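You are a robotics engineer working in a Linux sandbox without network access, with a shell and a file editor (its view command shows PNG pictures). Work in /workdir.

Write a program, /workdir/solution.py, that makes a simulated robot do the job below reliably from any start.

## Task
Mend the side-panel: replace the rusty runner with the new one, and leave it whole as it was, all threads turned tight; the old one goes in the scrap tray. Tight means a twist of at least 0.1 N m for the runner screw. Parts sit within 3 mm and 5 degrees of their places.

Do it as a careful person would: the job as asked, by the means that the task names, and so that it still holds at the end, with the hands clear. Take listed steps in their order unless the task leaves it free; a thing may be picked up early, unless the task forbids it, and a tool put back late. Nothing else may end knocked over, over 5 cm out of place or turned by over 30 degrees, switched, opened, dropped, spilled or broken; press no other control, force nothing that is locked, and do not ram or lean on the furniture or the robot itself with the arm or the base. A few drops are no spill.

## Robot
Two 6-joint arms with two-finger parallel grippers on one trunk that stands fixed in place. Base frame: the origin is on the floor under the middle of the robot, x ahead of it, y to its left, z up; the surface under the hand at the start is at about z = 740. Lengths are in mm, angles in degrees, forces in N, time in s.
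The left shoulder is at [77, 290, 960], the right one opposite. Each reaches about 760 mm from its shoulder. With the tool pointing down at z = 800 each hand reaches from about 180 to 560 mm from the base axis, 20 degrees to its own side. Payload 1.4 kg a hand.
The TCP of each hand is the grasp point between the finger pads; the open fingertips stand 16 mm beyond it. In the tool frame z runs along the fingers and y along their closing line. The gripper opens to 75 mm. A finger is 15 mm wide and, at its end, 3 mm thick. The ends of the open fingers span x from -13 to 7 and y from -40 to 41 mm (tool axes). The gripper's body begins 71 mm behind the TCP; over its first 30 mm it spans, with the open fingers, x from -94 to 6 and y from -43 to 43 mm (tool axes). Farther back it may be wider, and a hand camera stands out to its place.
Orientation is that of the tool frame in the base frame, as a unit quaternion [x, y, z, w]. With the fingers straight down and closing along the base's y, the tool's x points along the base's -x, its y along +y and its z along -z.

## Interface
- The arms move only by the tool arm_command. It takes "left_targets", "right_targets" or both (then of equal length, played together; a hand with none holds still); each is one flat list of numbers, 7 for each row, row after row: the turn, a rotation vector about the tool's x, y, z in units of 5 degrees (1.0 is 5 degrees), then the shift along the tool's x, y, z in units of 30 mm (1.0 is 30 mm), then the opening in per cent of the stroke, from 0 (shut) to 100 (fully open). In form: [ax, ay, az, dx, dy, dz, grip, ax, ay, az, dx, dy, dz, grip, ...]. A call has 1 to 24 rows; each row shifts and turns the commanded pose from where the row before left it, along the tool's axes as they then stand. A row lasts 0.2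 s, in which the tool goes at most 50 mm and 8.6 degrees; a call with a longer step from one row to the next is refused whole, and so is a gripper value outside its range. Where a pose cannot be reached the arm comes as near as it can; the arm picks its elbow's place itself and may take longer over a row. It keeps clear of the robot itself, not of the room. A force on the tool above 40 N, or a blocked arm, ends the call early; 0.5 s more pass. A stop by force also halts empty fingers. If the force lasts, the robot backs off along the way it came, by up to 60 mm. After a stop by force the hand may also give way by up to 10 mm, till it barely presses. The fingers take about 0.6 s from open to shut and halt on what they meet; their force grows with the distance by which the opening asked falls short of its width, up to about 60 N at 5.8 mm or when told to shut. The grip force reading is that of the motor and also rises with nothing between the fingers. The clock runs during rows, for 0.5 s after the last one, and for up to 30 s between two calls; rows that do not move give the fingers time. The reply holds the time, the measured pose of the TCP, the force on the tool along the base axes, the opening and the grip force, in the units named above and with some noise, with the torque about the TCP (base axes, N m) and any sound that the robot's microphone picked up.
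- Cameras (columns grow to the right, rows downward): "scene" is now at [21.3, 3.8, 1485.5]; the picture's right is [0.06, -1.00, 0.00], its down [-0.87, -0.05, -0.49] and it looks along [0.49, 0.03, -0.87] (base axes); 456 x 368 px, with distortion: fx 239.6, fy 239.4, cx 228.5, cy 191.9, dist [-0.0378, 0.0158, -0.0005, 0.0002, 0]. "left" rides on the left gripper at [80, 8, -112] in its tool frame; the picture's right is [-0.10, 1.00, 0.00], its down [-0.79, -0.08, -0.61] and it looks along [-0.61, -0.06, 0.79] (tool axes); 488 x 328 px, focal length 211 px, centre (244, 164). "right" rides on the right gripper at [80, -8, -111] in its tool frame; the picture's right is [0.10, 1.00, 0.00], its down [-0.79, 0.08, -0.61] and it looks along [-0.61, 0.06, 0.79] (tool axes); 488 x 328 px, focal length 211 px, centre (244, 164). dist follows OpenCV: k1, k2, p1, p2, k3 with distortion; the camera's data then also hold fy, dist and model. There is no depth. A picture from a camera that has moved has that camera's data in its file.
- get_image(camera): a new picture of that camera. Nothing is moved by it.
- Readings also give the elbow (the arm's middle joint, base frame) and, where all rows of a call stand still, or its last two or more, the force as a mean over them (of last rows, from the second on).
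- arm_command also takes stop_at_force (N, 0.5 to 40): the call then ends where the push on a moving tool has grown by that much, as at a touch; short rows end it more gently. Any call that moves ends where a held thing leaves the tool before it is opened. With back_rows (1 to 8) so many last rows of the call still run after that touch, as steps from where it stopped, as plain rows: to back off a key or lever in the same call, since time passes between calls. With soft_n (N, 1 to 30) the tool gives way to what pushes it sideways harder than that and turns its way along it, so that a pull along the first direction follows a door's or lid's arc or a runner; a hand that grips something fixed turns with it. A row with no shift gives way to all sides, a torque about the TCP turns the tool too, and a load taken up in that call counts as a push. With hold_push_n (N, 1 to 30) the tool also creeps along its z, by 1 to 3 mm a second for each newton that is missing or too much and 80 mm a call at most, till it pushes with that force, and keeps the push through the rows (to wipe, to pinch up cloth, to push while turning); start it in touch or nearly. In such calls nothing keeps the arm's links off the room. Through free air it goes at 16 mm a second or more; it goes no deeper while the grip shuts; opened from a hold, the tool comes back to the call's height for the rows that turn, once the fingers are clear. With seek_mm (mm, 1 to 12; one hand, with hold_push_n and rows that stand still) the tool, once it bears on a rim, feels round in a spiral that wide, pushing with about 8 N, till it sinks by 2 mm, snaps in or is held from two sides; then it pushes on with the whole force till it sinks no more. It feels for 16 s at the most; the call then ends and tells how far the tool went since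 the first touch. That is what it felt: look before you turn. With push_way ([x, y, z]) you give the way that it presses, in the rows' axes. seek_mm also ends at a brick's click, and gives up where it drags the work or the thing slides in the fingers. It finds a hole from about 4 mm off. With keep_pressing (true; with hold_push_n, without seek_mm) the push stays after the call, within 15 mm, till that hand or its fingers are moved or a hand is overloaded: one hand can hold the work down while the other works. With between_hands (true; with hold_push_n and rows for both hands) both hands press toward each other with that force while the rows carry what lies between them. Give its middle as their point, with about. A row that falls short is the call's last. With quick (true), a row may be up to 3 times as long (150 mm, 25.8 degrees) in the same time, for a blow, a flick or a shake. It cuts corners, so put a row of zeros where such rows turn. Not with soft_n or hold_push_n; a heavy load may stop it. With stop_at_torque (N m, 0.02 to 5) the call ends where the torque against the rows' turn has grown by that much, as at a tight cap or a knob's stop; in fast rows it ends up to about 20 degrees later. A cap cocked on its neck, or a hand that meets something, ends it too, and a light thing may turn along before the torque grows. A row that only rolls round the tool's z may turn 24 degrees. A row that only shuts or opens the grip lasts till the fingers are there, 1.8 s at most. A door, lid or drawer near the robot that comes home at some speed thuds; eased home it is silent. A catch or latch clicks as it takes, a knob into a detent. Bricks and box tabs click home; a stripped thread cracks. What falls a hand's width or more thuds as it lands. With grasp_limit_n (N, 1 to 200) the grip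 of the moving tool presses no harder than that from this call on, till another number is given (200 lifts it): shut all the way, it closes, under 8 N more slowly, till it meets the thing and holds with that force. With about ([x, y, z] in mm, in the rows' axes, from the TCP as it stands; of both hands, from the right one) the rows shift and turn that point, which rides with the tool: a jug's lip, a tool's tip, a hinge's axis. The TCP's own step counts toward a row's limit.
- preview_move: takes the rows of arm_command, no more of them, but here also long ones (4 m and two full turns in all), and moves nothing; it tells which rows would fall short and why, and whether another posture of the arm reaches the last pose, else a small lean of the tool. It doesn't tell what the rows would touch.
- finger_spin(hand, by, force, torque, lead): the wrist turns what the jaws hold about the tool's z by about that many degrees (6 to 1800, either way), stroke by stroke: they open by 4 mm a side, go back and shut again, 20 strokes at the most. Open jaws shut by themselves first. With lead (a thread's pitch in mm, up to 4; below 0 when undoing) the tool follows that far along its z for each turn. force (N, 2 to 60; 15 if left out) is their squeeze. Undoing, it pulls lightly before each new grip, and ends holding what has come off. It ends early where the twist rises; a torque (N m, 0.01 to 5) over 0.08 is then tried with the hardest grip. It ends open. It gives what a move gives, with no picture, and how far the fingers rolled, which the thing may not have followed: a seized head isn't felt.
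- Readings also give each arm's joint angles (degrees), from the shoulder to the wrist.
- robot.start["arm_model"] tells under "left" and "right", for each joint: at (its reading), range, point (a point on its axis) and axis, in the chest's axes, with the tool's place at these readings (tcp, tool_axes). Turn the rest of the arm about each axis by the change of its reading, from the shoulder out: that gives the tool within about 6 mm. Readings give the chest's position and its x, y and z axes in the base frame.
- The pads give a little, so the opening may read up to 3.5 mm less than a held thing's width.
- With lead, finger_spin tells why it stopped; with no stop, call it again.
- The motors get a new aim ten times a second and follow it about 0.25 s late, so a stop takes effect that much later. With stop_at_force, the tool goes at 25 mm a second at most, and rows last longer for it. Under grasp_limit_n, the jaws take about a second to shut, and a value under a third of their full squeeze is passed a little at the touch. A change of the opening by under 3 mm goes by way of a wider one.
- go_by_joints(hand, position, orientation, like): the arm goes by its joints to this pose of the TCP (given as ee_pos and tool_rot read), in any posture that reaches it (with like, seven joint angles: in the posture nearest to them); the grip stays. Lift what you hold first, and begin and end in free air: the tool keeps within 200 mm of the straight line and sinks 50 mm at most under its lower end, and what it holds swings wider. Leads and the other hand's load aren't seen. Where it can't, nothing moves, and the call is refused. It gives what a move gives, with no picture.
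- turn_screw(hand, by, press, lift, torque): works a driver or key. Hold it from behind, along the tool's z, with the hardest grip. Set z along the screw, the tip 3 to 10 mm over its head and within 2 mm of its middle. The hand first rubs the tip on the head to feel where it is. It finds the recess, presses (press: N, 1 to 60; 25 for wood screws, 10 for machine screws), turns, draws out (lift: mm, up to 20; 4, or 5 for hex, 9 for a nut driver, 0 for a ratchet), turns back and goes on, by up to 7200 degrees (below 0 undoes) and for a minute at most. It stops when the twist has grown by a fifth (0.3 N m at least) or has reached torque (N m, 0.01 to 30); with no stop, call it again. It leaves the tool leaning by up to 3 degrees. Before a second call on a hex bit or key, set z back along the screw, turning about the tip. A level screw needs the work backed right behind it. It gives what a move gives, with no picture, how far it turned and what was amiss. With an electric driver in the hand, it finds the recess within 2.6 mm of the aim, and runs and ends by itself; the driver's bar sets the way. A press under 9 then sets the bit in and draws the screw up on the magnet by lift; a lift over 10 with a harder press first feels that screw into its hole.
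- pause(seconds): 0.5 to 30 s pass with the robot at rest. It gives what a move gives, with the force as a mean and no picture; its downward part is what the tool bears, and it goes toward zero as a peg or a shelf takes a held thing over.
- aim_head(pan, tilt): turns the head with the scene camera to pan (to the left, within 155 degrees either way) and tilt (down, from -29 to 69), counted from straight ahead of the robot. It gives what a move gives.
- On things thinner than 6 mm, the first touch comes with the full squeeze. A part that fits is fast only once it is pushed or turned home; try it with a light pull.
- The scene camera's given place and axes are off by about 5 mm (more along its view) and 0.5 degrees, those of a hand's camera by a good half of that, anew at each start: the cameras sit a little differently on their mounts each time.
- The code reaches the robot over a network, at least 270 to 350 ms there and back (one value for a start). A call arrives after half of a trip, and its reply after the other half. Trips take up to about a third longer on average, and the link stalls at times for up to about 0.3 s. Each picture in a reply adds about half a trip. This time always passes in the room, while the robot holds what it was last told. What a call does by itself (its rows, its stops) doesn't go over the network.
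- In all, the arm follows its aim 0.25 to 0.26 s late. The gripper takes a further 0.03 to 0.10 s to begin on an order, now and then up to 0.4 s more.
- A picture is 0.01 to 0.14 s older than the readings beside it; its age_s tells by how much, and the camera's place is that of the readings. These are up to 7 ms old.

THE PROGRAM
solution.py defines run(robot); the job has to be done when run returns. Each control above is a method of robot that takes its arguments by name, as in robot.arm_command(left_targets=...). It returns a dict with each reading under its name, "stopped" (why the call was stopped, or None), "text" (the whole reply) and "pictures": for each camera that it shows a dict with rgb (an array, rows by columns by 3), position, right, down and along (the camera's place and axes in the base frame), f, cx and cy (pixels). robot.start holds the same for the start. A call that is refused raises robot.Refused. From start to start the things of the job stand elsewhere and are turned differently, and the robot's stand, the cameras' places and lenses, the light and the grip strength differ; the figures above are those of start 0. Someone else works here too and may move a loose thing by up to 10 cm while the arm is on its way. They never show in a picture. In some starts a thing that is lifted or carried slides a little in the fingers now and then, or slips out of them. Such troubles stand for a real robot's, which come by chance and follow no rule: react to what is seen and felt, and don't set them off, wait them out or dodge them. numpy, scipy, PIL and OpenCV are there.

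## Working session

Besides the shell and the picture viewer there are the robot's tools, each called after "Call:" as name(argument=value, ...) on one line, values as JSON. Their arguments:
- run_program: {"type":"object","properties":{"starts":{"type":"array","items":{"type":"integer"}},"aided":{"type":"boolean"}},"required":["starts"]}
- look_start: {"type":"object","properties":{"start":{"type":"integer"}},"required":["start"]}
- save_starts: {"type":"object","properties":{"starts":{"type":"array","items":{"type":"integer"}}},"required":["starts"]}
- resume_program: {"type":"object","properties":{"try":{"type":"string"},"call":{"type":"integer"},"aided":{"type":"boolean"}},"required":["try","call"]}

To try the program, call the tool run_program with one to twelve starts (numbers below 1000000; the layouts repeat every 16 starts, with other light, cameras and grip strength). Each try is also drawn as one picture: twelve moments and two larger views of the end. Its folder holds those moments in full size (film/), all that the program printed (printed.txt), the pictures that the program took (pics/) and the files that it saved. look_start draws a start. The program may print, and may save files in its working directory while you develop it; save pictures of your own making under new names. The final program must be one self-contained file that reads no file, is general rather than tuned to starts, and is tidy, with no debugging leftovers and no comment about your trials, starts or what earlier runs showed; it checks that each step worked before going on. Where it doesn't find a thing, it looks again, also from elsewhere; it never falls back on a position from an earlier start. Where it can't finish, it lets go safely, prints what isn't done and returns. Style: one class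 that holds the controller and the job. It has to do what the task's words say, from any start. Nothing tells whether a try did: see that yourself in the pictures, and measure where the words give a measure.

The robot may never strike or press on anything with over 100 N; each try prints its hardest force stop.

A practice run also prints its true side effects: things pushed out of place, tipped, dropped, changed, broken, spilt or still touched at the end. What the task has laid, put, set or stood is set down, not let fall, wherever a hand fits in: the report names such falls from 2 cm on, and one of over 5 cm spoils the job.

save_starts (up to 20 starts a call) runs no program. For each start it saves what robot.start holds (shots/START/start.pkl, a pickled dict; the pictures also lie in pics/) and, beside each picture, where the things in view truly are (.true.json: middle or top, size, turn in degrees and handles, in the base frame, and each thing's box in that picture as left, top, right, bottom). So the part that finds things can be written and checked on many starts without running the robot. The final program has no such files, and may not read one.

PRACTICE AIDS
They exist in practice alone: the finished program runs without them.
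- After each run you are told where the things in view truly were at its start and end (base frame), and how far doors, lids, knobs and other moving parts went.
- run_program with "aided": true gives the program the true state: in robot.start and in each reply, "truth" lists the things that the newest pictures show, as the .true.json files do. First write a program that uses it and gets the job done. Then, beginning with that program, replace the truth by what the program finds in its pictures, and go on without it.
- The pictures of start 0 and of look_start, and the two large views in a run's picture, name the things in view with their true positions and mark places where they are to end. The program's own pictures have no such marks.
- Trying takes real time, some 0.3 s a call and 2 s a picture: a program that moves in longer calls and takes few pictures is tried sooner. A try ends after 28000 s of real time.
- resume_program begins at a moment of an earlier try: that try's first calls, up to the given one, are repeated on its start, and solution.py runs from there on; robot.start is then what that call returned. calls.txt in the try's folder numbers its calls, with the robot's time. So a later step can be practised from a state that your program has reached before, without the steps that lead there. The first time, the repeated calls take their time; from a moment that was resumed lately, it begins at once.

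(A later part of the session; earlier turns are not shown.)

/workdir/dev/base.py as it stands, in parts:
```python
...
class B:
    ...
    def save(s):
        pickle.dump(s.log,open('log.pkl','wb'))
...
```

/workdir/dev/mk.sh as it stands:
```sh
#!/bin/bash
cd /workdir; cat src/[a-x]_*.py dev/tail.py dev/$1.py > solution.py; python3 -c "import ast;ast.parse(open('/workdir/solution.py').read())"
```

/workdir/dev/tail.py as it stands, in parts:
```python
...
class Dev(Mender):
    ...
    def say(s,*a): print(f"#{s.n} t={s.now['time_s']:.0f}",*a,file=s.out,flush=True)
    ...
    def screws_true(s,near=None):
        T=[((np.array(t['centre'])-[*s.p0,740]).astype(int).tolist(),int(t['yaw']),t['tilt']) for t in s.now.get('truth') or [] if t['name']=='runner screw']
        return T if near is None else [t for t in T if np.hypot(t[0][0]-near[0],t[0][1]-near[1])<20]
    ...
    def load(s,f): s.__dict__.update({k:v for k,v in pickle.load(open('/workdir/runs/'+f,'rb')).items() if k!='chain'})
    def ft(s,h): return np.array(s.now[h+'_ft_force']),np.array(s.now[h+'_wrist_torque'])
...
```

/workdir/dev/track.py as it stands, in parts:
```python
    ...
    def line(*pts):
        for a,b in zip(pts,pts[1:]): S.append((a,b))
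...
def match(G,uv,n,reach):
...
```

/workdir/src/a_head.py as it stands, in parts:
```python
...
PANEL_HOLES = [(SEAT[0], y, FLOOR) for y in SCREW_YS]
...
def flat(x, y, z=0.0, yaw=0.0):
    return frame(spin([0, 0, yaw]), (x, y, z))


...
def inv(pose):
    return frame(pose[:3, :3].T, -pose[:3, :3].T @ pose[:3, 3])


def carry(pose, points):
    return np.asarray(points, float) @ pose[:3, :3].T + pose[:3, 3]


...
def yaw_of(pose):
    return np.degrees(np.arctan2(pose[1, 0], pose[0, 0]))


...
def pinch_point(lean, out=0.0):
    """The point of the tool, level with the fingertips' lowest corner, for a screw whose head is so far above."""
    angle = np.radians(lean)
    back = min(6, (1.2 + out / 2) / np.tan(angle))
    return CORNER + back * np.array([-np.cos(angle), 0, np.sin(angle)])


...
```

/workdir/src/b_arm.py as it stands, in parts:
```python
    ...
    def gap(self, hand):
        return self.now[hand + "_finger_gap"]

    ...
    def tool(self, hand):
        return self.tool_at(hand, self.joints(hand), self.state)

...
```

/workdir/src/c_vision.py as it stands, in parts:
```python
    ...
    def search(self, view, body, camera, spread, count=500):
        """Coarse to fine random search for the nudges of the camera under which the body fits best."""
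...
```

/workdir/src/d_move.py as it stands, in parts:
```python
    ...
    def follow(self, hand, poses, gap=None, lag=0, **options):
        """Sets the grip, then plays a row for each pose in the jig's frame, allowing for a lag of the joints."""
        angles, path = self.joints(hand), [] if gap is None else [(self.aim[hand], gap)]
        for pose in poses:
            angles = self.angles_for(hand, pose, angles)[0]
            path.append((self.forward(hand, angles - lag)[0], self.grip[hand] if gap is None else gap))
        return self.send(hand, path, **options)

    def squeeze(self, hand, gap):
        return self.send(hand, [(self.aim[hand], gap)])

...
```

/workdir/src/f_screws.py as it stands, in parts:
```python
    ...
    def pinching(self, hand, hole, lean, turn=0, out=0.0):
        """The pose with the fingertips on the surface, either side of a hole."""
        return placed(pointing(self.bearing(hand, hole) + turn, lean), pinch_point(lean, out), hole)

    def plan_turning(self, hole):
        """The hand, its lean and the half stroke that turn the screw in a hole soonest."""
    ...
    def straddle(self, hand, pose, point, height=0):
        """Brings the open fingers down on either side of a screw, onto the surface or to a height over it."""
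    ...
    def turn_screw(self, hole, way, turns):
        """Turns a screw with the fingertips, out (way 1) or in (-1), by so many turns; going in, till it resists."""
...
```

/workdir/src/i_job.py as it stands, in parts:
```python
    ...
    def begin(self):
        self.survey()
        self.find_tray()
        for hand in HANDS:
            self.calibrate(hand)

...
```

View /workdir/runs/026_start104/film.png

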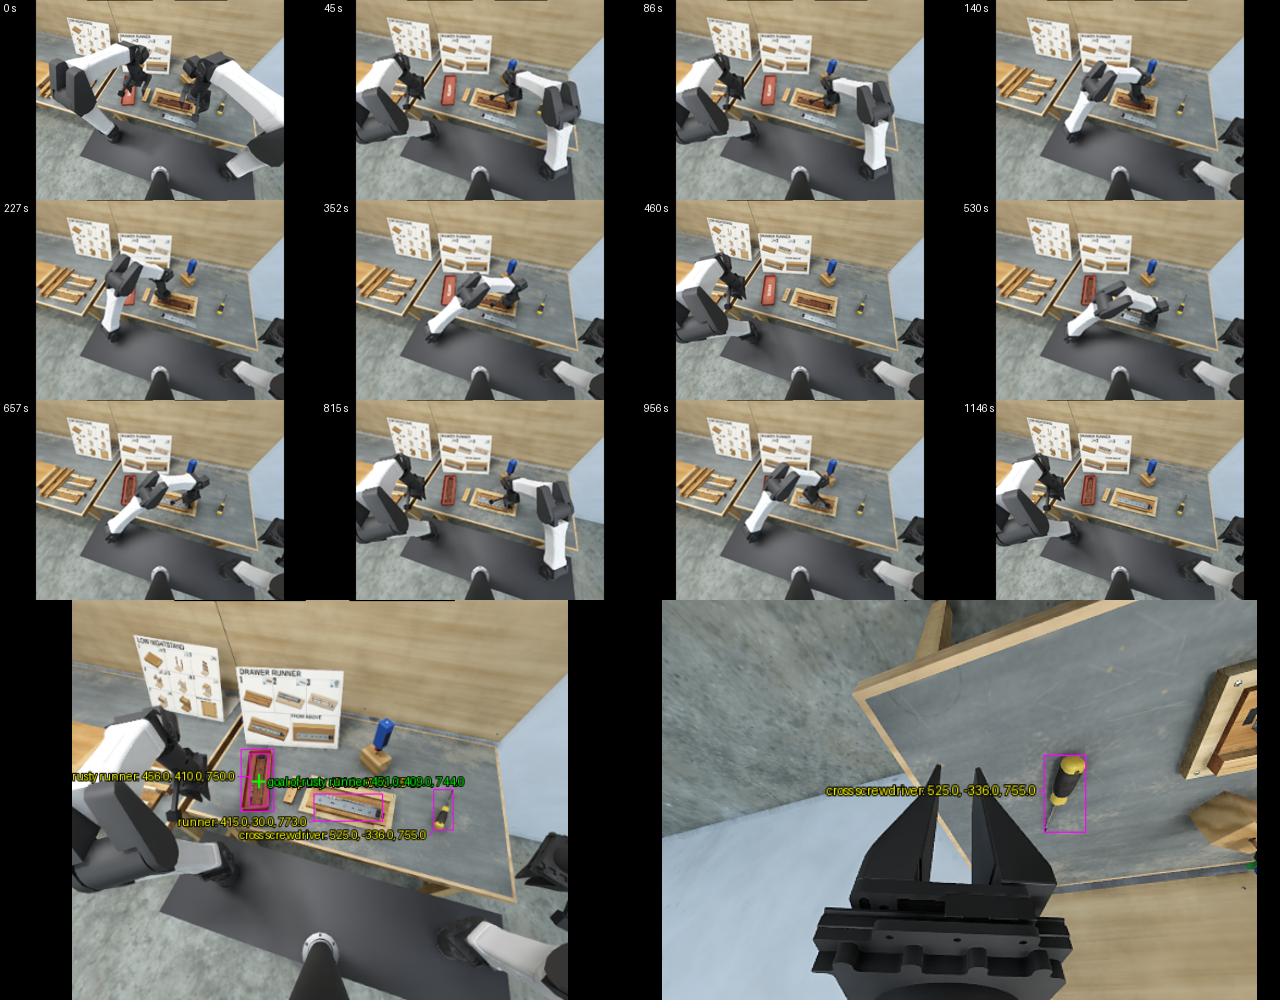

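```bash
cd /workdir && awk '/STAGE tighten the third/,0' runs/026_*101*/out.txt | grep -v "lag\|back" | cut -c1-190 | tail -14; python3 - <<'E'
import pickle,glob
L=pickle.load(open('/workdir/runs/026_start101/log.pkl','rb'))
for i in range(464,470):
    print(i,L[i][0],list(L[i][1].keys()) if i==466 else '');print(L[i][1]['text'][:900]);print()
keys={}
for f in glob.glob('/workdir/runs/02[456]_*/log.pkl'):
    for n,r in pickle.load(open(f,'rb')):
        for k in r: keys.setdefault(k,set()).add(f[14:26])
for k,v in keys.items(): print(k,len(v))
E
```

```text
#458 t=1186 STOPPED stopped in row 10 (left hand): the torque grew by the amount asked; the commanded pose is now the measured one
#458 t=1186 stroke 2170 9.0 [ 4.4 -1.3  2.5] [([-25, 105, 25], -90, 0)]
#463 t=1199   settled 1 0.86
#466 t=1204 STOPPED stopped in row 2 (left hand): the torque grew by the amount asked; the commanded pose is now the measured one
#466 t=1204   twist -1.4370715617637932 9.0 [-0.17  0.07 -0.04] [([-25, 105, 25], -91, 0)]
#467 t=1205 STOPPED stopped in row 3 (left hand): the torque grew by the amount asked; the commanded pose is now the measured one
#467 t=1205   twist -2.4638386303071345 9.0 [-0.07 -0.07 -0.07] [([-25, 105, 25], -93, 0)]
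#468 t=1208   twist -47.456418733897706 9.0 [0.06 0.16 0.17] [([-25, 105, 25], -137, 0)]
#469 t=1209 KEEP
#469 t=1209 === STAGE take the hands away
#469 t=1209 WITHDRAW None
#472 t=1216 KEEP
#472 t=1216 PRINT The side-panel is mended.
#472 t=1216 PRINT real s 2005
464 arm_command 
time_s: 1200.9
left_ee_pos: [463.6, 28.7, 788.0]
left_tool_rot: [-0.236, 0.964, 0.008, 0.125]
left_ft_force: [-0.4, 0.0, 1.7]
left_wrist_torque: [0.06, -0.01, 0.03]
left_finger_gap: 20.0
left_grasp_force: 0.2
left_joint angles: [33.3, 53.1, 0.0, 70.4, 47.1, 101.0, 59.9]
left_elbow: [252.7, 173.0, 1118.0]
right_ee_pos: [229.9, -426.0, 959.6]
right_tool_rot: [0.235, 0.966, -0.034, 0.099]
right_ft_force: [0.5, -0.2, -0.2]
right_wrist_torque: [-0.02, 0.03, -0.02]
right_finger_gap: 20.0
right_grasp_force: 0.0
right_joint angles: [-35.5, -14.9, 0.0, 121.3, 61.6, 89.3, -8.1]
right_elbow: [21.1, -272.1, 1214.9]
left joints allow a turn about the tool's z of: [180.0, -50.0]
chest position: [0.2, -0.1, 959.7]
chest axes: [[1.0, 0.0, 0.0], [0.0, 1.0, 0.0], [0.0, 0.0, 1.0]]
head pan, tilt: [3.8, 60.8]

465 arm_command 
time_s: 1202.2
left_ee_pos: [463.1, 29.8, 788.0]
left_tool_rot: [-0.236, 0.964, 0.007, 0.122]
left_ft_force: [-1.0, 1.0, 4.2]
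left_mean force: [-0.37, -0.07, 4.19]
left_wrist_torque: [0.09, -0.12, -0.01]
left_finger_gap: 9.0
left_grasp_force: 59.8
left_joint angles: [33.1, 53.1, 0.0, 70.5, 47.3, 100.7, 59.8]
left_elbow: [254.3, 174.1, 1118.0]
right_ee_pos: [229.9, -426.0, 959.6]
right_tool_rot: [0.235, 0.966, -0.034, 0.099]
right_ft_force: [0.3, 0.7, -0.2]
right_mean force: [-0.03, 0.07, 0.27]
right_wrist_torque: [-0.03, 0.02, 0.0]
right_finger_gap: 20.0
right_grasp_force: 0.0
right_joint angles: [-35.5, -14.9, 0.0, 121.3, 61.6, 89.3, -8.1]
right_elbow: [21.1, -272.1, 1214.9]
left joints allow a turn about the tool's z of: [180.0, -50.0]
chest position: [0.1, -0.1, 959.7]
chest axes: [[1.0, 0.0, 0.0001], [0.0, 1.0, 0.0], [-0.0001, 0.0, 1.0]]
head pan, tilt: [3.8, 60.8]

466 arm_command ['stopped', 'text', 'time_s', 'left_ee_pos', 'left_tool_rot', 'left_ft_force', 'left_wrist_torque', 'left_finger_gap', 'left_grasp_force', 'left_joint angles', 'left_elbow', 'right_ee_pos', 'right_tool_rot', 'right_ft_force', 'right_wrist_torque', 'right_finger_gap', 'right_grasp_force', 'right_joint angles', 'right_elbow', "left joints allow a turn about the tool's z of", 'chest position', 'chest axes', 'head pan, tilt', 'stopped in row 2 (left hand)', 'truth', 'pictures']
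time_s: 1203.6
left_ee_pos: [462.4, 29.3, 788.6]
left_tool_rot: [-0.224, 0.967, 0.005, 0.124]
left_ft_force: [-1.3, 2.4, -0.9]
left_wrist_torque: [-0.17, 0.07, -0.04]
left_finger_gap: 9.0
left_grasp_force: 59.3
left_joint angles: [33.2, 52.8, 0.0, 71.0, 46.7, 100.6, 58.4]
left_elbow: [253.2, 174.0, 1120.1]
right_ee_pos: [229.9, -426.0, 959.6]
right_tool_rot: [0.235, 0.966, -0.034, 0.099]
right_ft_force: [-1.0, 0.0, -0.1]
right_wrist_torque: [0.0, 0.0, -0.01]
right_finger_gap: 20.0
right_grasp_force: 0.2
right_joint angles: [-35.5, -14.9, 0.0, 121.3, 61.6, 89.3, -8.1]
right_elbow: [21.1, -272.1, 1214.9]
left joints allow a turn about the tool's z of: [180.0, -50.0]
chest position: [0.2, -0.1, 959.7]
chest axes: [[1.0, 0.0, 0.0], [0.0, 1.0, 0.0], [0.0, 0.0, 1.0]]
head pan, tilt: [3.8, 60.8]
stopped in row 2 (left hand): the torque grew by the amount asked; the commanded pose is now the mea

467 arm_command 
time_s: 1204.9
left_ee_pos: [462.4, 29.4, 788.6]
left_tool_rot: [-0.203, 0.971, 0.002, 0.124]
left_ft_force: [-1.0, 0.7, -3.5]
left_wrist_torque: [-0.07, -0.07, -0.07]
left_finger_gap: 9.0
left_grasp_force: 60.1
left_joint angles: [33.1, 52.6, 0.0, 71.3, 46.0, 100.2, 55.9]
left_elbow: [251.8, 174.0, 1120.0]
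right_ee_pos: [229.9, -426.0, 959.6]
right_tool_rot: [0.235, 0.966, -0.034, 0.099]
right_ft_force: [0.2, 0.7, 0.5]
right_wrist_torque: [-0.01, -0.01, -0.01]
right_finger_gap: 20.0
right_grasp_force: 0.0
right_joint angles: [-35.5, -14.9, 0.0, 121.3, 61.6, 89.3, -8.1]
right_elbow: [21.1, -272.1, 1214.9]
left joints allow a turn about the tool's z of: [180.0, -60.0]
chest position: [0.2, -0.1, 959.7]
chest axes: [[1.0, 0.0, 0.0], [0.0, 1.0, 0.0], [0.0, 0.0, 1.0]]
head pan, tilt: [3.8, 60.8]
stopped in row 3 (left hand): the torque grew by the amount asked; the commanded pose is now the 

468 arm_command 
time_s: 1207.8
left_ee_pos: [462.4, 31.2, 788.6]
left_tool_rot: [0.206, 0.969, -0.045, 0.128]
left_ft_force: [1.1, -1.9, 2.7]
left_wrist_torque: [0.06, 0.16, 0.17]
left_finger_gap: 9.0
left_grasp_force: 60.2
left_joint angles: [33.1, 51.4, 0.0, 73.9, 39.1, 90.5, 9.0]
left_elbow: [250.0, 176.2, 1125.1]
right_ee_pos: [229.9, -426.0, 959.6]
right_tool_rot: [0.235, 0.966, -0.034, 0.099]
right_ft_force: [-1.1, -0.4, -0.5]
right_wrist_torque: [-0.02, 0.02, 0.0]
right_finger_gap: 20.0
right_grasp_force: 0.0
right_joint angles: [-35.5, -14.9, 0.0, 121.3, 61.6, 89.3, -8.1]
right_elbow: [21.1, -272.1, 1214.9]
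left joints allow a turn about the tool's z of: [130.0, -110.0]
chest position: [0.2, -0.1, 959.7]
chest axes: [[1.0, 0.0, 0.0], [0.0, 1.0, 0.0], [0.0, 0.0, 1.0]]
head pan, tilt: [3.8, 60.8]

469 arm_command 
time_s: 1209.2
left_ee_pos: [462.6, 31.7, 788.6]
left_tool_rot: [0.217, 0.967, -0.044, 0.128]
left_ft_force: [-0.2, -0.4, 0.2]
left_mean force: [0.5, -0.46, 0.83]
left_wrist_torque: [0.03, 0.03, 0.04]
left_finger_gap: 20.0
left_grasp_force: 0.1
left_joint angles: [33.1, 51.4, 0.0, 73.9, 39.1, 90.3, 7.7]
left_elbow: [250.0, 176.2, 1125.1]
right_ee_pos: [229.9, -426.0, 959.6]
right_tool_rot: [0.235, 0.966, -0.034, 0.099]
right_ft_force: [0.7, 1.0, 0.6]
right_mean force: [0.02, -0.17, 0.04]
right_wrist_torque: [0.04, 0.06, 0.02]
right_finger_gap: 20.0
right_grasp_force: 0.0
right_joint angles: [-35.5, -14.9, 0.0, 121.3, 61.6, 89.3, -8.1]
right_elbow: [21.1, -272.1, 1214.9]
left joints allow a turn about the tool's z of: [130.0, -110.0]
chest position: [0.2, -0.1, 959.7]
chest axes: [[1.0, 0.0, 0.0], [0.0, 1.0, 0.0], [0.0, 0.0, 1.0]]
head pan, tilt: [3.8, 60.8]

stopped 22
text 22
time_s 22
left_ee_pos 22
left_tool_rot 22
left_ft_force 22
left_wrist_torque 22
left_finger_gap 22
left_grasp_force 22
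left_joint angles 22
left_elbow 22
right_ee_pos 22
right_tool_rot 22
right_ft_force 22
right_wrist_torque 22
right_finger_gap 22
right_grasp_force 22
right_joint angles 22
right_elbow 22
chest position 22
chest axes 22
head pan, tilt 22
truth 22
pictures 22
arm_model 22
left joints allow a turn about the tool's z of 22
right joints allow a turn about the tool's z of 22
taken 22
left_mean force 22
right_mean force 22
stopped in row 12 (left hand) 1
stopped in row 6 (right hand) 6
stopped in row 3 (right hand) 15
stopped in row 9 (left hand) 3
stopped in row 10 (left hand) 2
stopped in row 7 (left hand) 4
stopped in row 3 (left hand) 16
stopped in row 2 (left hand) 13
stopped in row 5 (left hand) 4
stopped in row 10 (right hand) 7
stopped in row 4 (right hand) 7
stopped in row 4 (left hand) 8
stopped in row 8 (left hand) 5
stopped in row 7 (right hand) 3
stopped in row 2 (right hand) 13
stopped in row 9 (right hand) 8
stopped in row 5 (right hand) 4
stopped in row 8 (right hand) 6
stopped in row 6 (left hand) 4
```

```bash
cd /workdir && python3 - <<'E'
import pickle,glob,re,collections
C=collections.Counter()
for f in glob.glob('/workdir/runs/0*/log.pkl'):
    try: L=pickle.load(open(f,'rb'))
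    except Exception as e: continue
    for x in L:
        r=x[-1] if isinstance(x,tuple) else x
        if not isinstance(r,dict): continue
        for l in r.get('text','').splitlines():
            if re.match(r'(time_s|left_|right_|chest|head pan|left joints|right joints)',l): continue
            C[re.sub(r'-?\d+(\.\d+)?','N',l)[:130]]+=1
for k,v in C.most_common(40): print(v,k)
E
cat dev/e15.py dev/rs.sh | head -60
```

```text
3099 taken
145 stopped in row N (right hand): the torque grew by the amount asked; the commanded pose is now the measured one
130 stopped in row N (left hand): the torque grew by the amount asked; the commanded pose is now the measured one
78 stops so far: N, the hardest at N N
21 left hand out of reach, approached as far as the arm can: row N (row N: joint N at its end (N is at the shoulder); short by N mm a
13 left hand out of reach, approached as far as the arm can: row N (row N: the arm would meet the robot's body; short by N mm and N d
12 stopped in row N (left hand): the held thing left the tool; the commanded pose is now the measured one
6 stopped in row N (right hand): the held thing left the tool; the commanded pose is now the measured one
5 stops so far: N
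2 stopped in row N (left hand): the arm was blocked; the commanded pose is now the measured one
2 fingers rolled: N
2 strokes: N
2 stopped in row N (right hand): the force on the tool passed its limit at N N (the readings are from after the stop); the commanded
1 stopped: the grip shut on nothing
1 left hand out of reach, approached as far as the arm can: row N (row N: the arm can't take that pose from this posture; short by N
1 left hand out of reach, approached as far as the arm can: row N (row N: joint N, N at its end (N is at the shoulder); short by N m
1 the left wrist leant on something, up to N N
1 stopped in row N (right hand): the force on the tool changed by as much as was asked; the commanded pose now lies on the row's lin
1 stopped: the jaws are shut, and hold nothing
1 stopped in row N (left hand): the force on the tool passed its limit at N N (the readings are from after the stop); the commanded 
1 heard: thud
1 right hand out of reach, approached as far as the arm can: row N (row N: joint N at its end (N is at the shoulder); short by N mm 
def steps(m):
    S=[m.begin]+[lambda h=h:m.turn_screw(h,1,6.35) for h in PANEL_HOLES]
    S+=[lambda a=a,b=b:m.move_screw(a,b) for a,b in zip(PANEL_HOLES,STAND_HOLES)]
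    S+=[m.scrap_old_runner,m.seat_new_runner]
    S+=[lambda k=k:m.move_screw(STAND_HOLES[k],PANEL_HOLES[k]) for k in(2,0,1)]
    S+=[lambda k=k:m.tighten_screw(PANEL_HOLES[k]) for k in(0,1,2)]
    return S+[lambda:[m.park(h) for h in HANDS]]
def job(m):
    m.stage=0
    #LOAD
    for f in steps(m)[m.stage:]:
        m.say('=== STAGE',m.stage); f(); m.stage+=1; m.keep()
#!/bin/bash
# rs.sh run/keepN.pkl [extra code]: dev build that resumes from a snapshot
cd /workdir; dev/mk.sh e15; python3 - "$1" "$2" <<'P'
import sys
s=open('/workdir/solution.py').read().replace('#LOAD',f"m.load('{sys.argv[1]}'); {sys.argv[2] or 'pass'}"); open('/workdir/solution.py','w').write(s)
P
```

```bash
cd /workdir && cat > dev/e20.py <<'E'
def job(m):
    m.begin()
    for hole in PANEL_HOLES:
        hand,lean,half=m.plan_turning(hole)
        m.say('SCREW',hole,hand,lean,half,m.screws_true(hole))
        def steps(first,n,d):
            m.straddle(hand,m.pinching(hand,hole,lean,first),pinch_point(lean))
            m.squeeze(hand,0)
            pose,middle=m.tool(hand),flat(*hole)
            m.say('GRIP',carry(pose,pinch_point(lean))-hole,m.gap(hand),m.ft(hand),m.screws_true(hole))
            for k in range(1,n+1):
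                m.follow(hand,[middle@flat(0,0,-3,d*(k-j))@inv(middle)@pose for j in (0.5,0)])
                m.say('STEP',d*k,round(yaw_of(m.tool(hand)@inv(pose)),1),m.gap(hand),m.ft(hand)[1][2],m.screws_true(hole))
            m.squeeze(hand,20)
        steps(-40,10,8)
        for _ in range(4): steps(60,14,-8)
E
dev/mk.sh e20
```

```text
(no output)
```

Call:
run_program(starts=[101,109,102,97], aided=true)

```text
start 101: the program ran to its end; ended at 546 s after 324 calls; force stops 0; side effects: none; picture: runs/027_start101/film.png
truly, at the start (base frame, mm): runner middle [465.0, -309.0, 746.0], turned 7.0 degrees; rusty runner middle [465.0, -70.0, 773.0], turned -90.0 degrees; scrap tray top [512.0, 288.0, 744.0], turned 13.0 degrees; oak side-panel middle [490.0, -70.0, 766.0], turned -90.0 degrees; electric cross screwdriver middle [649.0, -185.0, 899.0], turned -110.0 degrees; cross screwdriver middle [411.0, -433.0, 755.0], turned 6.0 degrees; tool block middle [648.0, -185.0, 775.0], turned -110.0 degrees; scrap tray middle [512.0, 288.0, 754.0], turned 13.0 degrees
truly, at the end (base frame, mm): runner middle [465.0, -309.0, 746.0], turned 7.0 degrees; runner screw middle [465.0, 35.0, 765.0], turned 167.0 degrees; runner screw middle [465.0, -60.0, 765.0], turned 147.0 degrees; runner screw middle [465.0, -155.0, 765.0], turned -171.0 degrees; rusty runner middle [465.0, -70.0, 773.0], turned -90.0 degrees; scrap tray top [512.0, 288.0, 744.0], turned 13.0 degrees; oak side-panel middle [490.0, -70.0, 766.0], turned -90.0 degrees; scrap tray middle [512.0, 288.0, 754.0], turned 13.0 degrees; cross screwdriver middle [411.0, -433.0, 755.0], turned 6.0 degrees; tool block middle [648.0, -185.0, 775.0], turned -110.0 degrees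; electric cross screwdriver shaft middle [648.0, -185.0, 795.0], turned to -0.0 degrees (shut 0.0, open 360.0); way bar (green end pushed in: it drives in; red: o middle [653.0, -186.0, 848.0], slid to -5.0 (shut -5.0, open 5.0); electric cross screwdriver middle [649.0, -185.0, 899.0], turned -110.0 degrees; leaflet middle [780.0, 109.0, 873.0], turned -90.0 degrees
truly, parts that move: electric cross screwdriver shaft turns from 0 (shut) to 360 (open) degrees: -0 at the start, -0 to -0 on the way, -0 at the end; way bar (green end pushed in: it drives in; red: o slides from -5 (shut) to 5 (open) mm: -5 at the start, -5 to -5 on the way, -5 at the end
real s 918

start 109: the program ran to its end; ended at 531 s after 321 calls; force stops 0; side effects: none; picture: runs/027_start109/film.png
truly, at the start (base frame, mm): runner middle [611.0, -330.0, 746.0], turned -4.0 degrees; rusty runner middle [515.0, -70.0, 773.0], turned -90.0 degrees; scrap tray top [522.0, 280.0, 744.0], turned 7.0 degrees; oak side-panel middle [540.0, -70.0, 766.0], turned -90.0 degrees; cross screwdriver middle [547.0, -458.0, 755.0], turned -35.0 degrees; scrap tray middle [522.0, 280.0, 754.0], turned 7.0 degrees
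truly, at the end (base frame, mm): runner middle [611.0, -330.0, 746.0], turned -4.0 degrees; runner screw middle [515.0, 35.0, 765.0], turned 178.0 degrees; runner screw middle [515.0, -60.0, 765.0], turned -176.0 degrees; rusty runner middle [515.0, -70.0, 773.0], turned -90.0 degrees; scrap tray top [522.0, 280.0, 744.0], turned 7.0 degrees; oak side-panel middle [540.0, -70.0, 766.0], turned -90.0 degrees; scrap tray middle [522.0, 280.0, 754.0], turned 7.0 degrees; tool block middle [699.0, -147.0, 775.0], turned -112.0 degrees; electric cross screwdriver shaft middle [699.0, -147.0, 795.0], turned to -0.0 degrees (shut 0.0, open 360.0); way bar (green end pushed in: it drives in; red: o middle [704.0, -149.0, 848.0], slid to -5.0 (shut -5.0, open 5.0); electric cross screwdriver middle [700.0, -147.0, 899.0], turned -112.0 degrees; leaflet middle [843.0, 169.0, 873.0], turned -77.0 degrees; cross screwdriver middle [547.0, -458.0, 755.0], turned -35.0 degrees
truly, parts that move: electric cross screwdriver shaft turns from 0 (shut) to 360 (open) degrees: -0 at the start, -0 to -0 on the way, -0 at the end; way bar (green end pushed in: it drives in; red: o slides from -5 (shut) to 5 (open) mm: -5 at the start, -5 to -5 on the way, -5 at the end
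real s 912

start 102: the program ran to its end; ended at 496 s after 318 calls; force stops 0; side effects: none; picture: runs/027_start102/film.png
truly, at the start (base frame, mm): runner middle [462.0, -306.0, 746.0], turned 7.0 degrees; runner screw middle [465.0, -60.0, 765.0], turned -90.0 degrees; runner screw middle [465.0, -155.0, 765.0], turned -90.0 degrees; rusty runner middle [465.0, -70.0, 773.0], turned -90.0 degrees; scrap tray top [520.0, 283.0, 744.0], turned -22.0 degrees; oak side-panel middle [490.0, -70.0, 766.0], turned -90.0 degrees; electric cross screwdriver middle [658.0, -118.0, 899.0], turned -76.0 degrees; electric cross screwdriver shaft middle [657.0, -118.0, 795.0], turned to -0.0 degrees (shut 0.0, open 360.0); scrap tray middle [520.0, 283.0, 754.0], turned -22.0 degrees; tool block middle [657.0, -118.0, 775.0], turned -76.0 degrees; cross screwdriver middle [609.0, -418.0, 755.0], turned -2.0 degrees
truly, at the end (base frame, mm): runner middle [462.0, -306.0, 746.0], turned 7.0 degrees; runner screw middle [465.0, 35.0, 765.0], turned 172.0 degrees; runner screw middle [465.0, -60.0, 765.0], turned 171.0 degrees; runner screw middle [465.0, -155.0, 765.0], turned -169.0 degrees; rusty runner middle [465.0, -70.0, 773.0], turned -90.0 degrees; scrap tray top [520.0, 283.0, 744.0], turned -22.0 degrees; oak side-panel middle [490.0, -70.0, 766.0], turned -90.0 degrees; tool block middle [657.0, -118.0, 775.0], turned -76.0 degrees; electric cross screwdriver shaft middle [657.0, -118.0, 795.0], turned to -0.0 degrees (shut 0.0, open 360.0); scrap tray middle [520.0, 283.0, 754.0], turned -22.0 degrees; way bar (green end pushed in: it drives in; red: o middle [662.0, -117.0, 848.0], slid to -5.0 (shut -5.0, open 5.0); electric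 cross screwdriver middle [658.0, -118.0, 899.0], turned -76.0 degrees; leaflet middle [862.0, 78.0, 873.0], turned -89.0 degrees; cross screwdriver middle [609.0, -418.0, 755.0], turned -2.0 degrees
truly, parts that move: electric cross screwdriver shaft turns from 0 (shut) to 360 (open) degrees: -0 at the start, -0 to -0 on the way, -0 at the end; way bar (green end pushed in: it drives in; red: o slides from -5 (shut) to 5 (open) mm: -5 at the start, -5 to -5 on the way, -5 at the end
real s 848

start 97: the program ran to its end; ended at 517 s after 324 calls; force stops 0; side effects: none; picture: runs/027_start97/film.png
truly, at the start (base frame, mm): runner middle [475.0, -277.0, 746.0], turned -4.0 degrees; rusty runner middle [415.0, -20.0, 773.0], turned -90.0 degrees; scrap tray top [429.0, 306.0, 744.0], turned -7.0 degrees; oak side-panel middle [440.0, -20.0, 766.0], turned -90.0 degrees; electric cross screwdriver middle [576.0, -147.0, 899.0], turned -84.0 degrees; scrap tray middle [429.0, 306.0, 754.0], turned -7.0 degrees; tool block middle [575.0, -147.0, 775.0], turned -84.0 degrees; cross screwdriver middle [424.0, -392.0, 755.0], turned 5.0 degrees
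truly, at the end (base frame, mm): runner middle [475.0, -277.0, 746.0], turned -4.0 degrees; runner screw middle [415.0, 85.0, 765.0], turned 126.0 degrees; runner screw middle [415.0, -10.0, 765.0], turned 165.0 degrees; runner screw middle [415.0, -105.0, 765.0], turned -169.0 degrees; rusty runner middle [415.0, -20.0, 773.0], turned -90.0 degrees; scrap tray top [429.0, 306.0, 744.0], turned -7.0 degrees; oak side-panel middle [440.0, -20.0, 766.0], turned -90.0 degrees; scrap tray middle [429.0, 306.0, 754.0], turned -7.0 degrees; cross screwdriver middle [424.0, -392.0, 755.0], turned 5.0 degrees; tool block middle [575.0, -147.0, 775.0], turned -84.0 degrees; electric cross screwdriver shaft middle [576.0, -147.0, 795.0], turned to -0.0 degrees (shut 0.0, open 360.0); way bar (green end pushed in: it drives in; red: o middle [581.0, -146.0, 848.0], slid to -5.0 (shut -5.0, open 5.0); electric cross screwdriver middle [576.0, -147.0, 899.0], turned -84.0 degrees; leaflet middle [763.0, 305.0, 873.0], turned -105.0 degrees
truly, parts that move: way bar (green end pushed in: it drives in; red: o slides from -5 (shut) to 5 (open) mm: -5 at the start, -5 to -5 on the way, -5 at the end; electric cross screwdriver shaft turns from 0 (shut) to 360 (open) degrees: -0 at the start, -0 to -0 on the way, -0 at the end
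real s 894
```

```bash
cd /workdir && grep -h "SOUND" runs/027_*/out.txt; cat > dev/curve.py <<'E'
import re,glob,sys,numpy as np,cv2
from PIL import Image,ImageDraw
rows=[]
for d in sorted(glob.glob(f'/workdir/runs/{sys.argv[1]}_*')):
    for part in open(d+'/out.txt').read().split('SCREW')[1:]:
        G=[]
        for g in part.split('GRIP')[1:]:
            S=[(float(a),float(b),float(t),int(y)) for a,b,t,y in re.findall(r'STEP (\S+) (\S+) \S+ (\S+) \[\(\[.*?\], (-?\d+),',g)]
            G.append(np.array(S))
        rows.append((d[-3:],G))
W,H=400,260
im=Image.new('RGB',(W*3,H*((len(rows)+2)//3)),'white');D=ImageDraw.Draw(im)
for i,(n,G) in enumerate(rows):
    ox,oy=W*(i%3),H*(i//3)
    P=lambda a,t:(ox+20+(a+90)*1.5,oy+150-t*250)
    D.text((ox+5,oy+5),n,fill='black')
    for t in(-.2,-.1,0,.1,.2,.3,.4,.5): D.line([P(-90,t),P(160,t)],fill=(0,0,0) if t==0 else (220,220,220)); D.text(P(-100,t),str(t),fill='gray')
    for a in range(-90,161,30): D.line([P(a,-.3),P(a,.5)],fill=(0,0,0) if a==0 else(220,220,220)); D.text(P(a,-.32),str(a),fill='gray')
    for g,c in zip(G,('black','red','green','blue','orange')):
        if not len(g): continue
        a=(-90-g[:,3]+180)%360-180
        pts=[P(x,t) for x,t in zip(a,g[:,2])]
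        D.line(pts,fill=c)
        for x,y in pts: D.ellipse([x-2,y-2,x+2,y+2],fill=c)
im.save('/tmp/curve.png')
E
python3 dev/curve.py 027; grep -E "SCREW|GRIP|STEP" runs/027_*97/out.txt | cut -c1-170 | sed -n 143,220p
```

```text
#220 t=357 STEP -104 -102.2 8.9 0.22 [([-25, 10, 25], 166, 0)]
#221 t=359 STEP -112 -110.5 9.2 0.21 [([-25, 10, 25], 164, 0)]
#222 t=360 SCREW (np.float64(-25.0), 105.0, 28.6) left 14 100 [([-25, 105, 25], -90, 0)]
#228 t=371 GRIP [ 0.27 -0.15 -0.65] 8.9 (array([-1.8,  0. ,  2.5]), array([ 0.02, -0.05,  0.03])) [([-25, 105, 25], -90, 0)]
#229 t=372 STEP 8 7.2 8.9 -0.01 [([-25, 105, 25], -83, 0)]
#230 t=374 STEP 16 15.3 8.9 0.0 [([-25, 105, 25], -75, 0)]
#231 t=375 STEP 24 23.4 8.9 -0.01 [([-25, 105, 25], -67, 0)]
#232 t=376 STEP 32 31.1 8.9 -0.01 [([-25, 105, 26], -60, 0)]
#233 t=377 STEP 40 39.2 8.9 -0.02 [([-25, 105, 26], -52, 0)]
#234 t=378 STEP 48 47.2 8.9 -0.04 [([-25, 105, 26], -44, 0)]
#235 t=380 STEP 56 55.1 8.9 0.01 [([-25, 105, 26], -36, 0)]
#236 t=381 STEP 64 63.3 8.9 -0.05 [([-25, 105, 26], -28, 0)]
#237 t=382 STEP 72 71.2 8.9 0.0 [([-25, 105, 26], -20, 0)]
#238 t=384 STEP 80 79.3 8.9 0.02 [([-25, 105, 26], -12, 0)]
#246 t=400 GRIP [ 0.43  0.04 -0.59] 9.2 (array([-0.5, -0.4,  4.3]), array([0.09, 0.01, 0.02])) [([-25, 105, 26], -12, 0)]
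#247 t=401 STEP -8 -8.0 9.2 0.03 [([-25, 105, 26], -20, 0)]
#248 t=402 STEP -16 -15.9 9.2 0.02 [([-25, 105, 26], -28, 0)]
#249 t=404 STEP -24 -23.8 9.2 0.02 [([-25, 105, 26], -36, 0)]
#250 t=405 STEP -32 -31.9 9.2 0.08 [([-25, 105, 26], -44, 0)]
#251 t=406 STEP -40 -39.7 9.2 0.06 [([-25, 105, 26], -51, 0)]
#252 t=407 STEP -48 -47.8 9.2 0.01 [([-25, 105, 26], -59, 0)]
#253 t=409 STEP -56 -55.8 9.2 0.05 [([-25, 105, 25], -67, 0)]
#254 t=410 STEP -64 -63.3 9.2 0.03 [([-25, 105, 25], -75, 0)]
#255 t=411 STEP -72 -71.5 9.2 0.04 [([-25, 105, 25], -83, 0)]
#256 t=412 STEP -80 -79.5 9.2 0.03 [([-25, 105, 25], -91, 0)]
#257 t=414 STEP -88 -87.6 9.2 0.02 [([-25, 105, 25], -99, 0)]
#258 t=415 STEP -96 -95.1 9.2 0.07 [([-25, 105, 25], -106, 0)]
#259 t=416 STEP -104 -103.1 9.2 0.07 [([-25, 105, 25], -114, 0)]
#260 t=417 STEP -112 -111.3 9.2 0.06 [([-25, 105, 25], -121, 0)]
#267 t=432 GRIP [-0.22  0.14 -0.38] 9.2 (array([-1.7, -0.3,  4.2]), array([-0.03, -0.13,  0.06])) [([-25, 105, 25], -121, 0)]
#268 t=434 STEP -8 -7.2 9.2 0.16 [([-25, 105, 25], -128, 0)]
#269 t=435 STEP -16 -14.7 9.2 0.23 [([-25, 105, 25], -134, 0)]
#270 t=436 STEP -24 -22.9 9.2 0.18 [([-25, 105, 25], -142, 0)]
#271 t=438 STEP -32 -30.7 8.9 0.15 [([-25, 105, 25], -150, 0)]
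#272 t=439 STEP -40 -38.7 8.9 0.16 [([-25, 105, 25], -158, 0)]
#273 t=440 STEP -48 -46.4 8.9 0.15 [([-25, 105, 25], -166, 0)]
#274 t=442 STEP -56 -54.4 8.9 0.21 [([-25, 105, 25], -173, 0)]
#275 t=443 STEP -64 -62.6 8.9 0.2 [([-25, 105, 25], 179, 0)]
#276 t=444 STEP -72 -70.0 8.9 0.2 [([-25, 105, 25], 172, 0)]
#277 t=445 STEP -80 -77.9 8.9 0.35 [([-25, 105, 25], 164, 0)]
#278 t=447 STEP -88 -86.0 8.9 0.22 [([-25, 105, 25], 157, 0)]
#279 t=448 STEP -96 -93.8 8.9 0.29 [([-25, 105, 25], 151, 0)]
#280 t=449 STEP -104 -102.6 9.2 0.18 [([-25, 105, 25], 148, 0)]
#281 t=450 STEP -112 -110.7 9.2 0.18 [([-25, 105, 25], 147, 0)]
#288 t=465 GRIP [ 0.6   0.26 -0.92] 9.2 (array([0.3, 1. , 5.8]), array([ 0.09, -0.02,  0.09])) [([-25, 105, 25], 147, 0)]
#289 t=467 STEP -8 -5.7 8.9 0.32 [([-25, 105, 25], 147, 0)]
#290 t=468 STEP -16 -14.2 9.2 0.31 [([-25, 105, 25], 147, 0)]
#291 t=469 STEP -24 -23.0 9.2 0.15 [([-25, 105, 25], 147, 0)]
#292 t=470 STEP -32 -30.8 9.2 0.12 [([-25, 105, 25], 147, 0)]
#293 t=472 STEP -40 -38.2 8.9 0.3 [([-25, 105, 25], 147, 0)]
#294 t=473 STEP -48 -45.8 8.9 0.27 [([-25, 105, 25], 147, 0)]
#295 t=474 STEP -56 -54.0 9.2 0.22 [([-25, 105, 25], 147, 0)]
#296 t=475 STEP -64 -62.8 9.2 0.22 [([-25, 105, 25], 147, 0)]
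#297 t=477 STEP -72 -70.2 9.2 0.23 [([-25, 105, 25], 147, 0)]
#298 t=478 STEP -80 -78.6 8.9 0.13 [([-25, 105, 25], 147, 0)]
#299 t=479 STEP -88 -86.1 8.9 0.25 [([-25, 105, 25], 147, 0)]
#300 t=481 STEP -96 -93.8 9.2 0.34 [([-25, 105, 25], 145, 0)]
#301 t=482 STEP -104 -102.1 8.9 0.22 [([-25, 105, 25], 143, 0)]
#302 t=483 STEP -112 -110.4 9.2 0.24 [([-25, 105, 25], 141, 0)]
#309 t=498 GRIP [-0.04  0.15 -0.65] 8.9 (array([-0.3,  0.3,  3.9]), array([ 0.09, -0.06,  0.02])) [([-25, 105, 25], 141, 0)]
#310 t=500 STEP -8 -6.2 8.9 0.2 [([-25, 105, 25], 139, 0)]
#311 t=501 STEP -16 -13.8 9.2 0.33 [([-25, 105, 25], 137, 0)]
#312 t=502 STEP -24 -21.8 9.2 0.25 [([-25, 105, 25], 134, 0)]
#313 t=503 STEP -32 -30.3 9.2 0.25 [([-25, 105, 25], 132, 0)]
#314 t=504 STEP -40 -38.7 9.2 0.12 [([-25, 105, 25], 131, 0)]
#315 t=506 STEP -48 -47.1 9.2 0.09 [([-25, 105, 25], 131, 0)]
#316 t=507 STEP -56 -54.5 8.9 0.28 [([-25, 105, 25], 131, 0)]
#317 t=508 STEP -64 -62.3 8.9 0.21 [([-25, 105, 25], 129, 0)]
#318 t=509 STEP -72 -70.6 9.2 0.18 [([-25, 105, 25], 128, 0)]
#319 t=511 STEP -80 -79.2 9.2 0.04 [([-25, 105, 25], 128, 0)]
#320 t=512 STEP -88 -86.8 9.2 0.11 [([-25, 105, 25], 128, 0)]
#321 t=513 STEP -96 -94.6 9.2 0.12 [([-25, 105, 25], 127, 0)]
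#322 t=514 STEP -104 -103.0 9.2 0.15 [([-25, 105, 25], 127, 0)]
#323 t=516 STEP -112 -110.5 9.2 0.24 [([-25, 105, 25], 126, 0)]
```

View /tmp/curve.png

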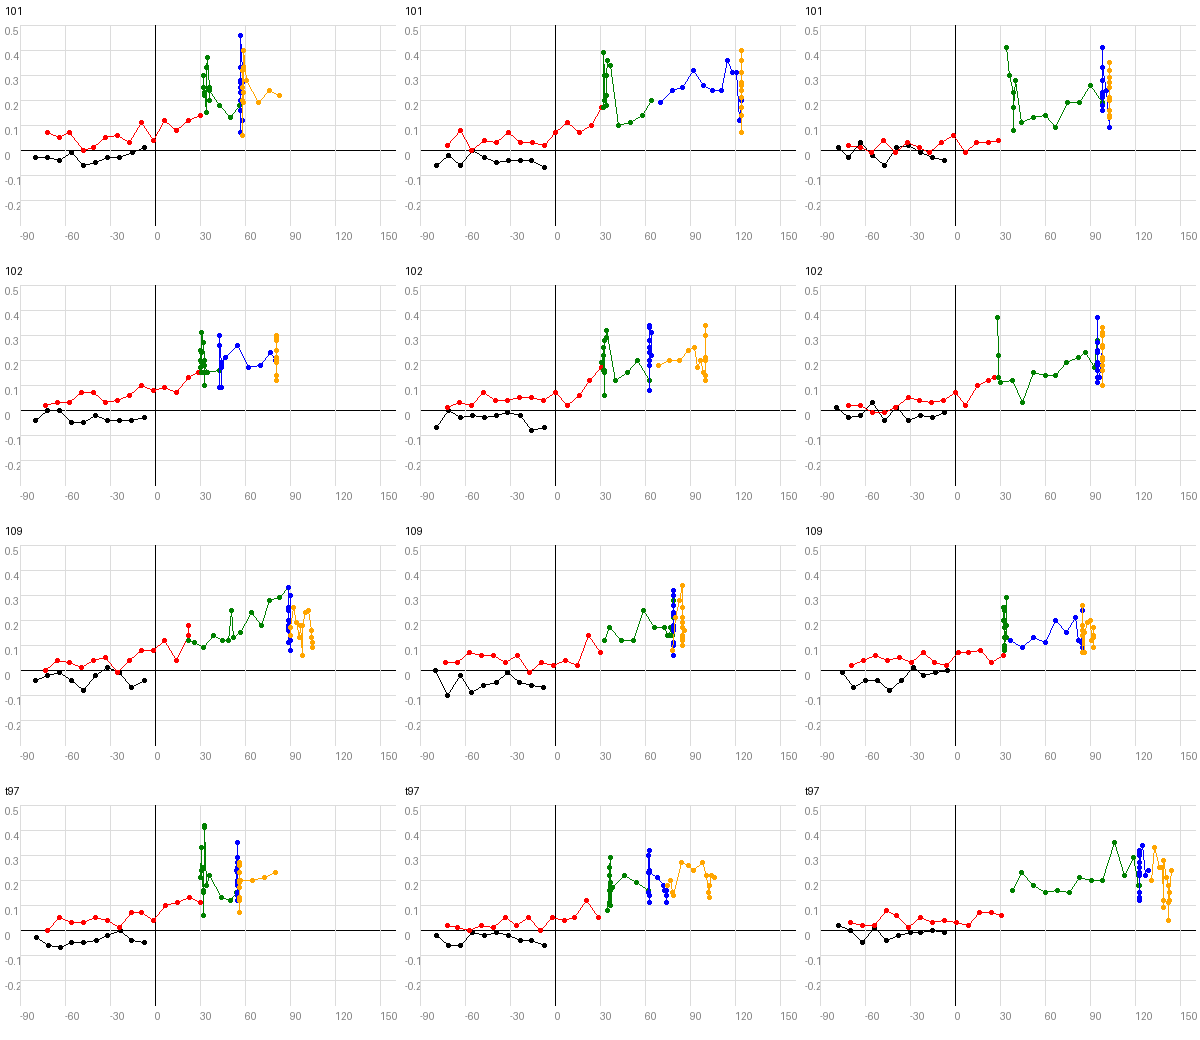

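```bash
cd /workdir && python3 - <<'E'
import re,glob,numpy as np
A=[]
for d in sorted(glob.glob('runs/027_*')):
    for n,part in enumerate(open(d+'/out.txt').read().split('SCREW')[1:]):
        print(d[-3:],n)
        for k,g in enumerate(part.split('GRIP')[1:]):
            y0=int(re.search(r'\[\(\[.*?\], (-?\d+),',g)[1])
            S=np.array([(float(a),float(b),float(gp),float(t),int(y)) for a,b,gp,t,y in re.findall(r'STEP (\S+) (\S+) (\S+) (\S+) \[\(\[.*?\], (-?\d+),',g)])
            a=(-90-np.r_[y0,S[:,4]]+180)%360-180
            if k in(1,2,3): print('  ',' '.join('%d:%02d%s'%(x,t*100,"'" if gp>S[0,2] else '') for x,t,gp in zip(a[1:],S[:,3],S[:,2])))
            if k: A+=[(x,t,-c+b) for x,dx,t,c,b in zip(a[1:],np.diff(a),S[:,3],S[:,0],S[:,1]) if dx>=7]
A=np.array(A)
for lo in range(-80,130,10):
    s=A[(A[:,0]>=lo)&(A[:,0]<lo+10)]
    if len(s): print(lo,len(s),s[:,1].mean().round(3),s[:,1].std().round(3),s[:,2].mean().round(2),s[:,2].std().round(2))
E
```

```text
101 0
   -72:07 -64:05 -57:07 -48:00 -41:01 -33:05 -25:06 -17:03 -9:11 -1:04 6:12 14:08 22:12 30:14
   32:30 32:25 33:23' 33:22 33:23 34:15 34:33' 35:37 36:25' 36:20 36:24' 43:18 50:13 56:18
   57:20 57:07 57:25 57:33 57:27 57:23 57:28 57:25 57:16 57:46 58:32 58:33 58:27 58:12
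101 1
   -72:02 -63:08 -56:00 -47:04 -39:03 -31:07 -23:03 -15:03 -7:02 0:07 8:11 16:07 24:10 31:17
   32:17 32:39 33:30 33:20' 33:20' 34:22 34:18 34:30 35:36 37:34' 42:10' 50:11' 58:14' 64:20'
   70:19 78:24 85:25 92:32 99:26 105:24' 111:24' 115:36 118:31' 121:31' 123:12 124:20' 124:21 124:36
101 2
   -71:02 -63:01 -56:-1 -48:04 -40:-1 -32:03 -24:01 -17:-1 -9:03 -1:06 7:-1 14:03 22:03 29:04
   34:41 36:30' 39:23' 39:08 39:17 40:28 44:11 52:13 60:14 67:09 75:19 83:19 90:26 98:19
   98:16 98:28 98:21 98:22' 98:22' 98:23 98:18 98:28 98:41 98:33' 101:24' 103:09 103:16 103:27
102 0
   -73:02 -65:03 -57:03 -49:07 -41:07 -33:03 -25:04 -17:06 -9:10 -1:08 6:09 14:07 22:13 29:15
   30:24 30:17 30:20' 31:15 31:19 31:23 31:31 32:27 33:20 33:10 33:15 33:18 35:15 43:16
   43:09 43:26 43:30 44:18' 44:17' 44:18 44:09 44:19 47:21 55:26 62:17 70:18 77:23 80:20
102 1
   -72:01 -64:03 -56:02 -48:07 -40:04 -32:04 -24:05 -16:05 -8:04 0:07 8:02 16:06 23:12 31:17
   31:19 32:22 32:25' 32:16' 33:15' 33:06' 33:16 33:28' 34:28 34:32' 40:12' 48:15' 55:20' 63:12'
   63:28 63:33 63:25 63:23 63:18 63:34 63:23 63:20' 63:18 63:28 63:08 63:33 64:31 64:22
102 2
   -71:02 -63:02 -55:-1 -47:-1 -40:01 -31:05 -24:04 -16:03 -8:04 0:07 7:02 15:10 22:12 26:13
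   28:37 29:22 29:13 30:11 38:12 45:03 52:15 60:14 67:14 74:19 82:21 87:23 93:17 95:28
   95:16 95:24 95:19' 95:18' 95:16' 95:13' 95:18 95:27' 95:37' 95:23' 95:11 95:13' 96:13 98:25'
109 0
   -73:00 -65:04 -57:03 -49:01 -41:04 -33:05 -25:-1 -17:04 -9:08 -1:08 6:12 14:04 22:14 22:18
   22:12 26:11 32:09 39:14 45:12 49:12 51:24 52:13 57:15 64:23 71:18 76:28 83:28 89:33
   89:18 89:24 89:33 89:25' 89:18 89:11' 89:18 89:25 89:20 89:16' 89:17 90:12 90:08 90:30'
109 1
   -73:03 -65:03 -57:07 -49:06 -41:06 -33:03 -25:06 -17:-1 -9:03 -1:02 7:04 15:02 22:14 30:07
   33:12 36:17 44:12 52:12 59:24 66:17 73:17 75:14 76:14' 77:17' 78:14 79:21 79:18 79:28'
   79:11 79:22 79:32 79:23' 79:10' 79:06 79:18 79:30 79:17 79:22' 79:16 79:17 79:18 79:26'
109 2
   -69:02 -61:04 -53:06 -45:04 -37:05 -29:03 -21:07 -14:03 -6:02 2:07 9:07 17:08 24:03 32:06
   32:25 32:20' 33:13' 33:08 33:17 33:25 33:24 33:20' 33:13 33:10 33:09 34:18 34:28 34:13
   37:12 45:09' 52:13' 60:11' 67:20' 74:15' 80:21 82:12' 84:11' 85:14 85:12 85:24 85:11 85:09'
t97 0
   -72:00 -64:05 -56:03 -48:03 -40:05 -32:04 -24:01 -16:07 -9:07 -1:04 7:10 15:11 23:13 30:11
   30:21 31:33 31:24' 32:15' 32:16' 32:25 32:06 33:42' 33:41' 34:18' 36:22' 44:13' 50:12' 54:15
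   54:24 55:15 55:19 55:18 55:27 55:25 55:14 55:20 55:12 55:28 55:35 55:23 56:23 56:13
t97 1
   -72:02 -65:01 -57:00 -49:02 -41:01 -33:05 -26:02 -18:05 -10:00 -2:05 6:04 13:05 21:12 29:05
   35:08 36:22 36:11 36:16 36:25 37:28 37:19 37:17 37:19 37:10 38:17 46:22 54:19 62:16
   62:15 62:23 62:30' 63:32' 63:24' 63:11 63:14 63:23 68:21 72:18' 73:16' 74:14' 74:16' 74:11
t97 2
   -70:03 -62:02 -54:02 -46:08 -39:06 -31:01 -23:05 -15:03 -7:04 1:03 9:02 16:07 24:07 31:06
   38:16 44:23 52:18 60:15 68:16 76:15 83:21 91:20 98:20 106:35 113:22 119:28 122:18 123:18
   123:32 123:31' 123:15' 123:12' 123:30 123:27 123:22' 123:22' 123:23' 123:13 123:25 125:34' 127:22 129:24'
-80 10 0.021 0.019 0.56 0.23
-70 14 0.033 0.018 0.48 0.33
-60 12 0.026 0.028 0.56 0.21
-50 17 0.038 0.027 0.56 0.22
-40 18 0.038 0.019 0.61 0.25
-30 13 0.035 0.022 0.62 0.22
-20 12 0.033 0.023 0.8 0.17
-10 19 0.05 0.029 0.86 0.27
0 17 0.062 0.038 0.94 0.3
10 12 0.065 0.026 1.06 0.2
20 15 0.099 0.042 1.16 0.27
30 10 0.12 0.041 1.23 0.34
40 8 0.135 0.054 1.59 0.22
50 12 0.165 0.047 1.67 0.28
60 15 0.158 0.036 1.81 0.29
70 12 0.194 0.03 2.08 0.23
80 8 0.225 0.03 2.08 0.24
90 6 0.238 0.046 2.12 0.43
100 1 0.35 0.0 2.1 0.0
110 1 0.22 0.0 2.0 0.0
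```

```bash
cd /workdir && cat > dev/e21.py <<'E'
def job(m):
    m.begin()
    for n,hole in enumerate(PANEL_HOLES):
        hand,lean,half=m.plan_turning(hole)
        m.turn_screw(hole,1,m.rng.uniform(0.6,1.2))
        m.turn_screw(hole,-1,m.screws[hole]+0.7)
        m.say('SCREW',hole,hand,lean,half,m.screws_true(hole))
        for _ in range(6):
            m.straddle(hand,m.pinching(hand,hole,lean,half),pinch_point(lean))
            m.squeeze(hand,0)
            pose,middle=m.tool(hand),flat(*hole)
            m.say('GRIP',carry(pose,pinch_point(lean))-hole,m.gap(hand),m.ft(hand),m.screws_true(hole))
            for k in range(0,2*half-49,50):
                m.follow(hand,[middle@flat(0,0,-3,-k-j)@inv(middle)@pose for j in range(5,51,5)])
                m.say('STEP',-k-50,round(yaw_of(m.tool(hand)@inv(pose)),1),m.gap(hand),m.ft(hand)[1][2],m.screws_true(hole),m.ft(hand)[0])
            m.squeeze(hand,20)
E
dev/mk.sh e21
```

```text
(no output)
```

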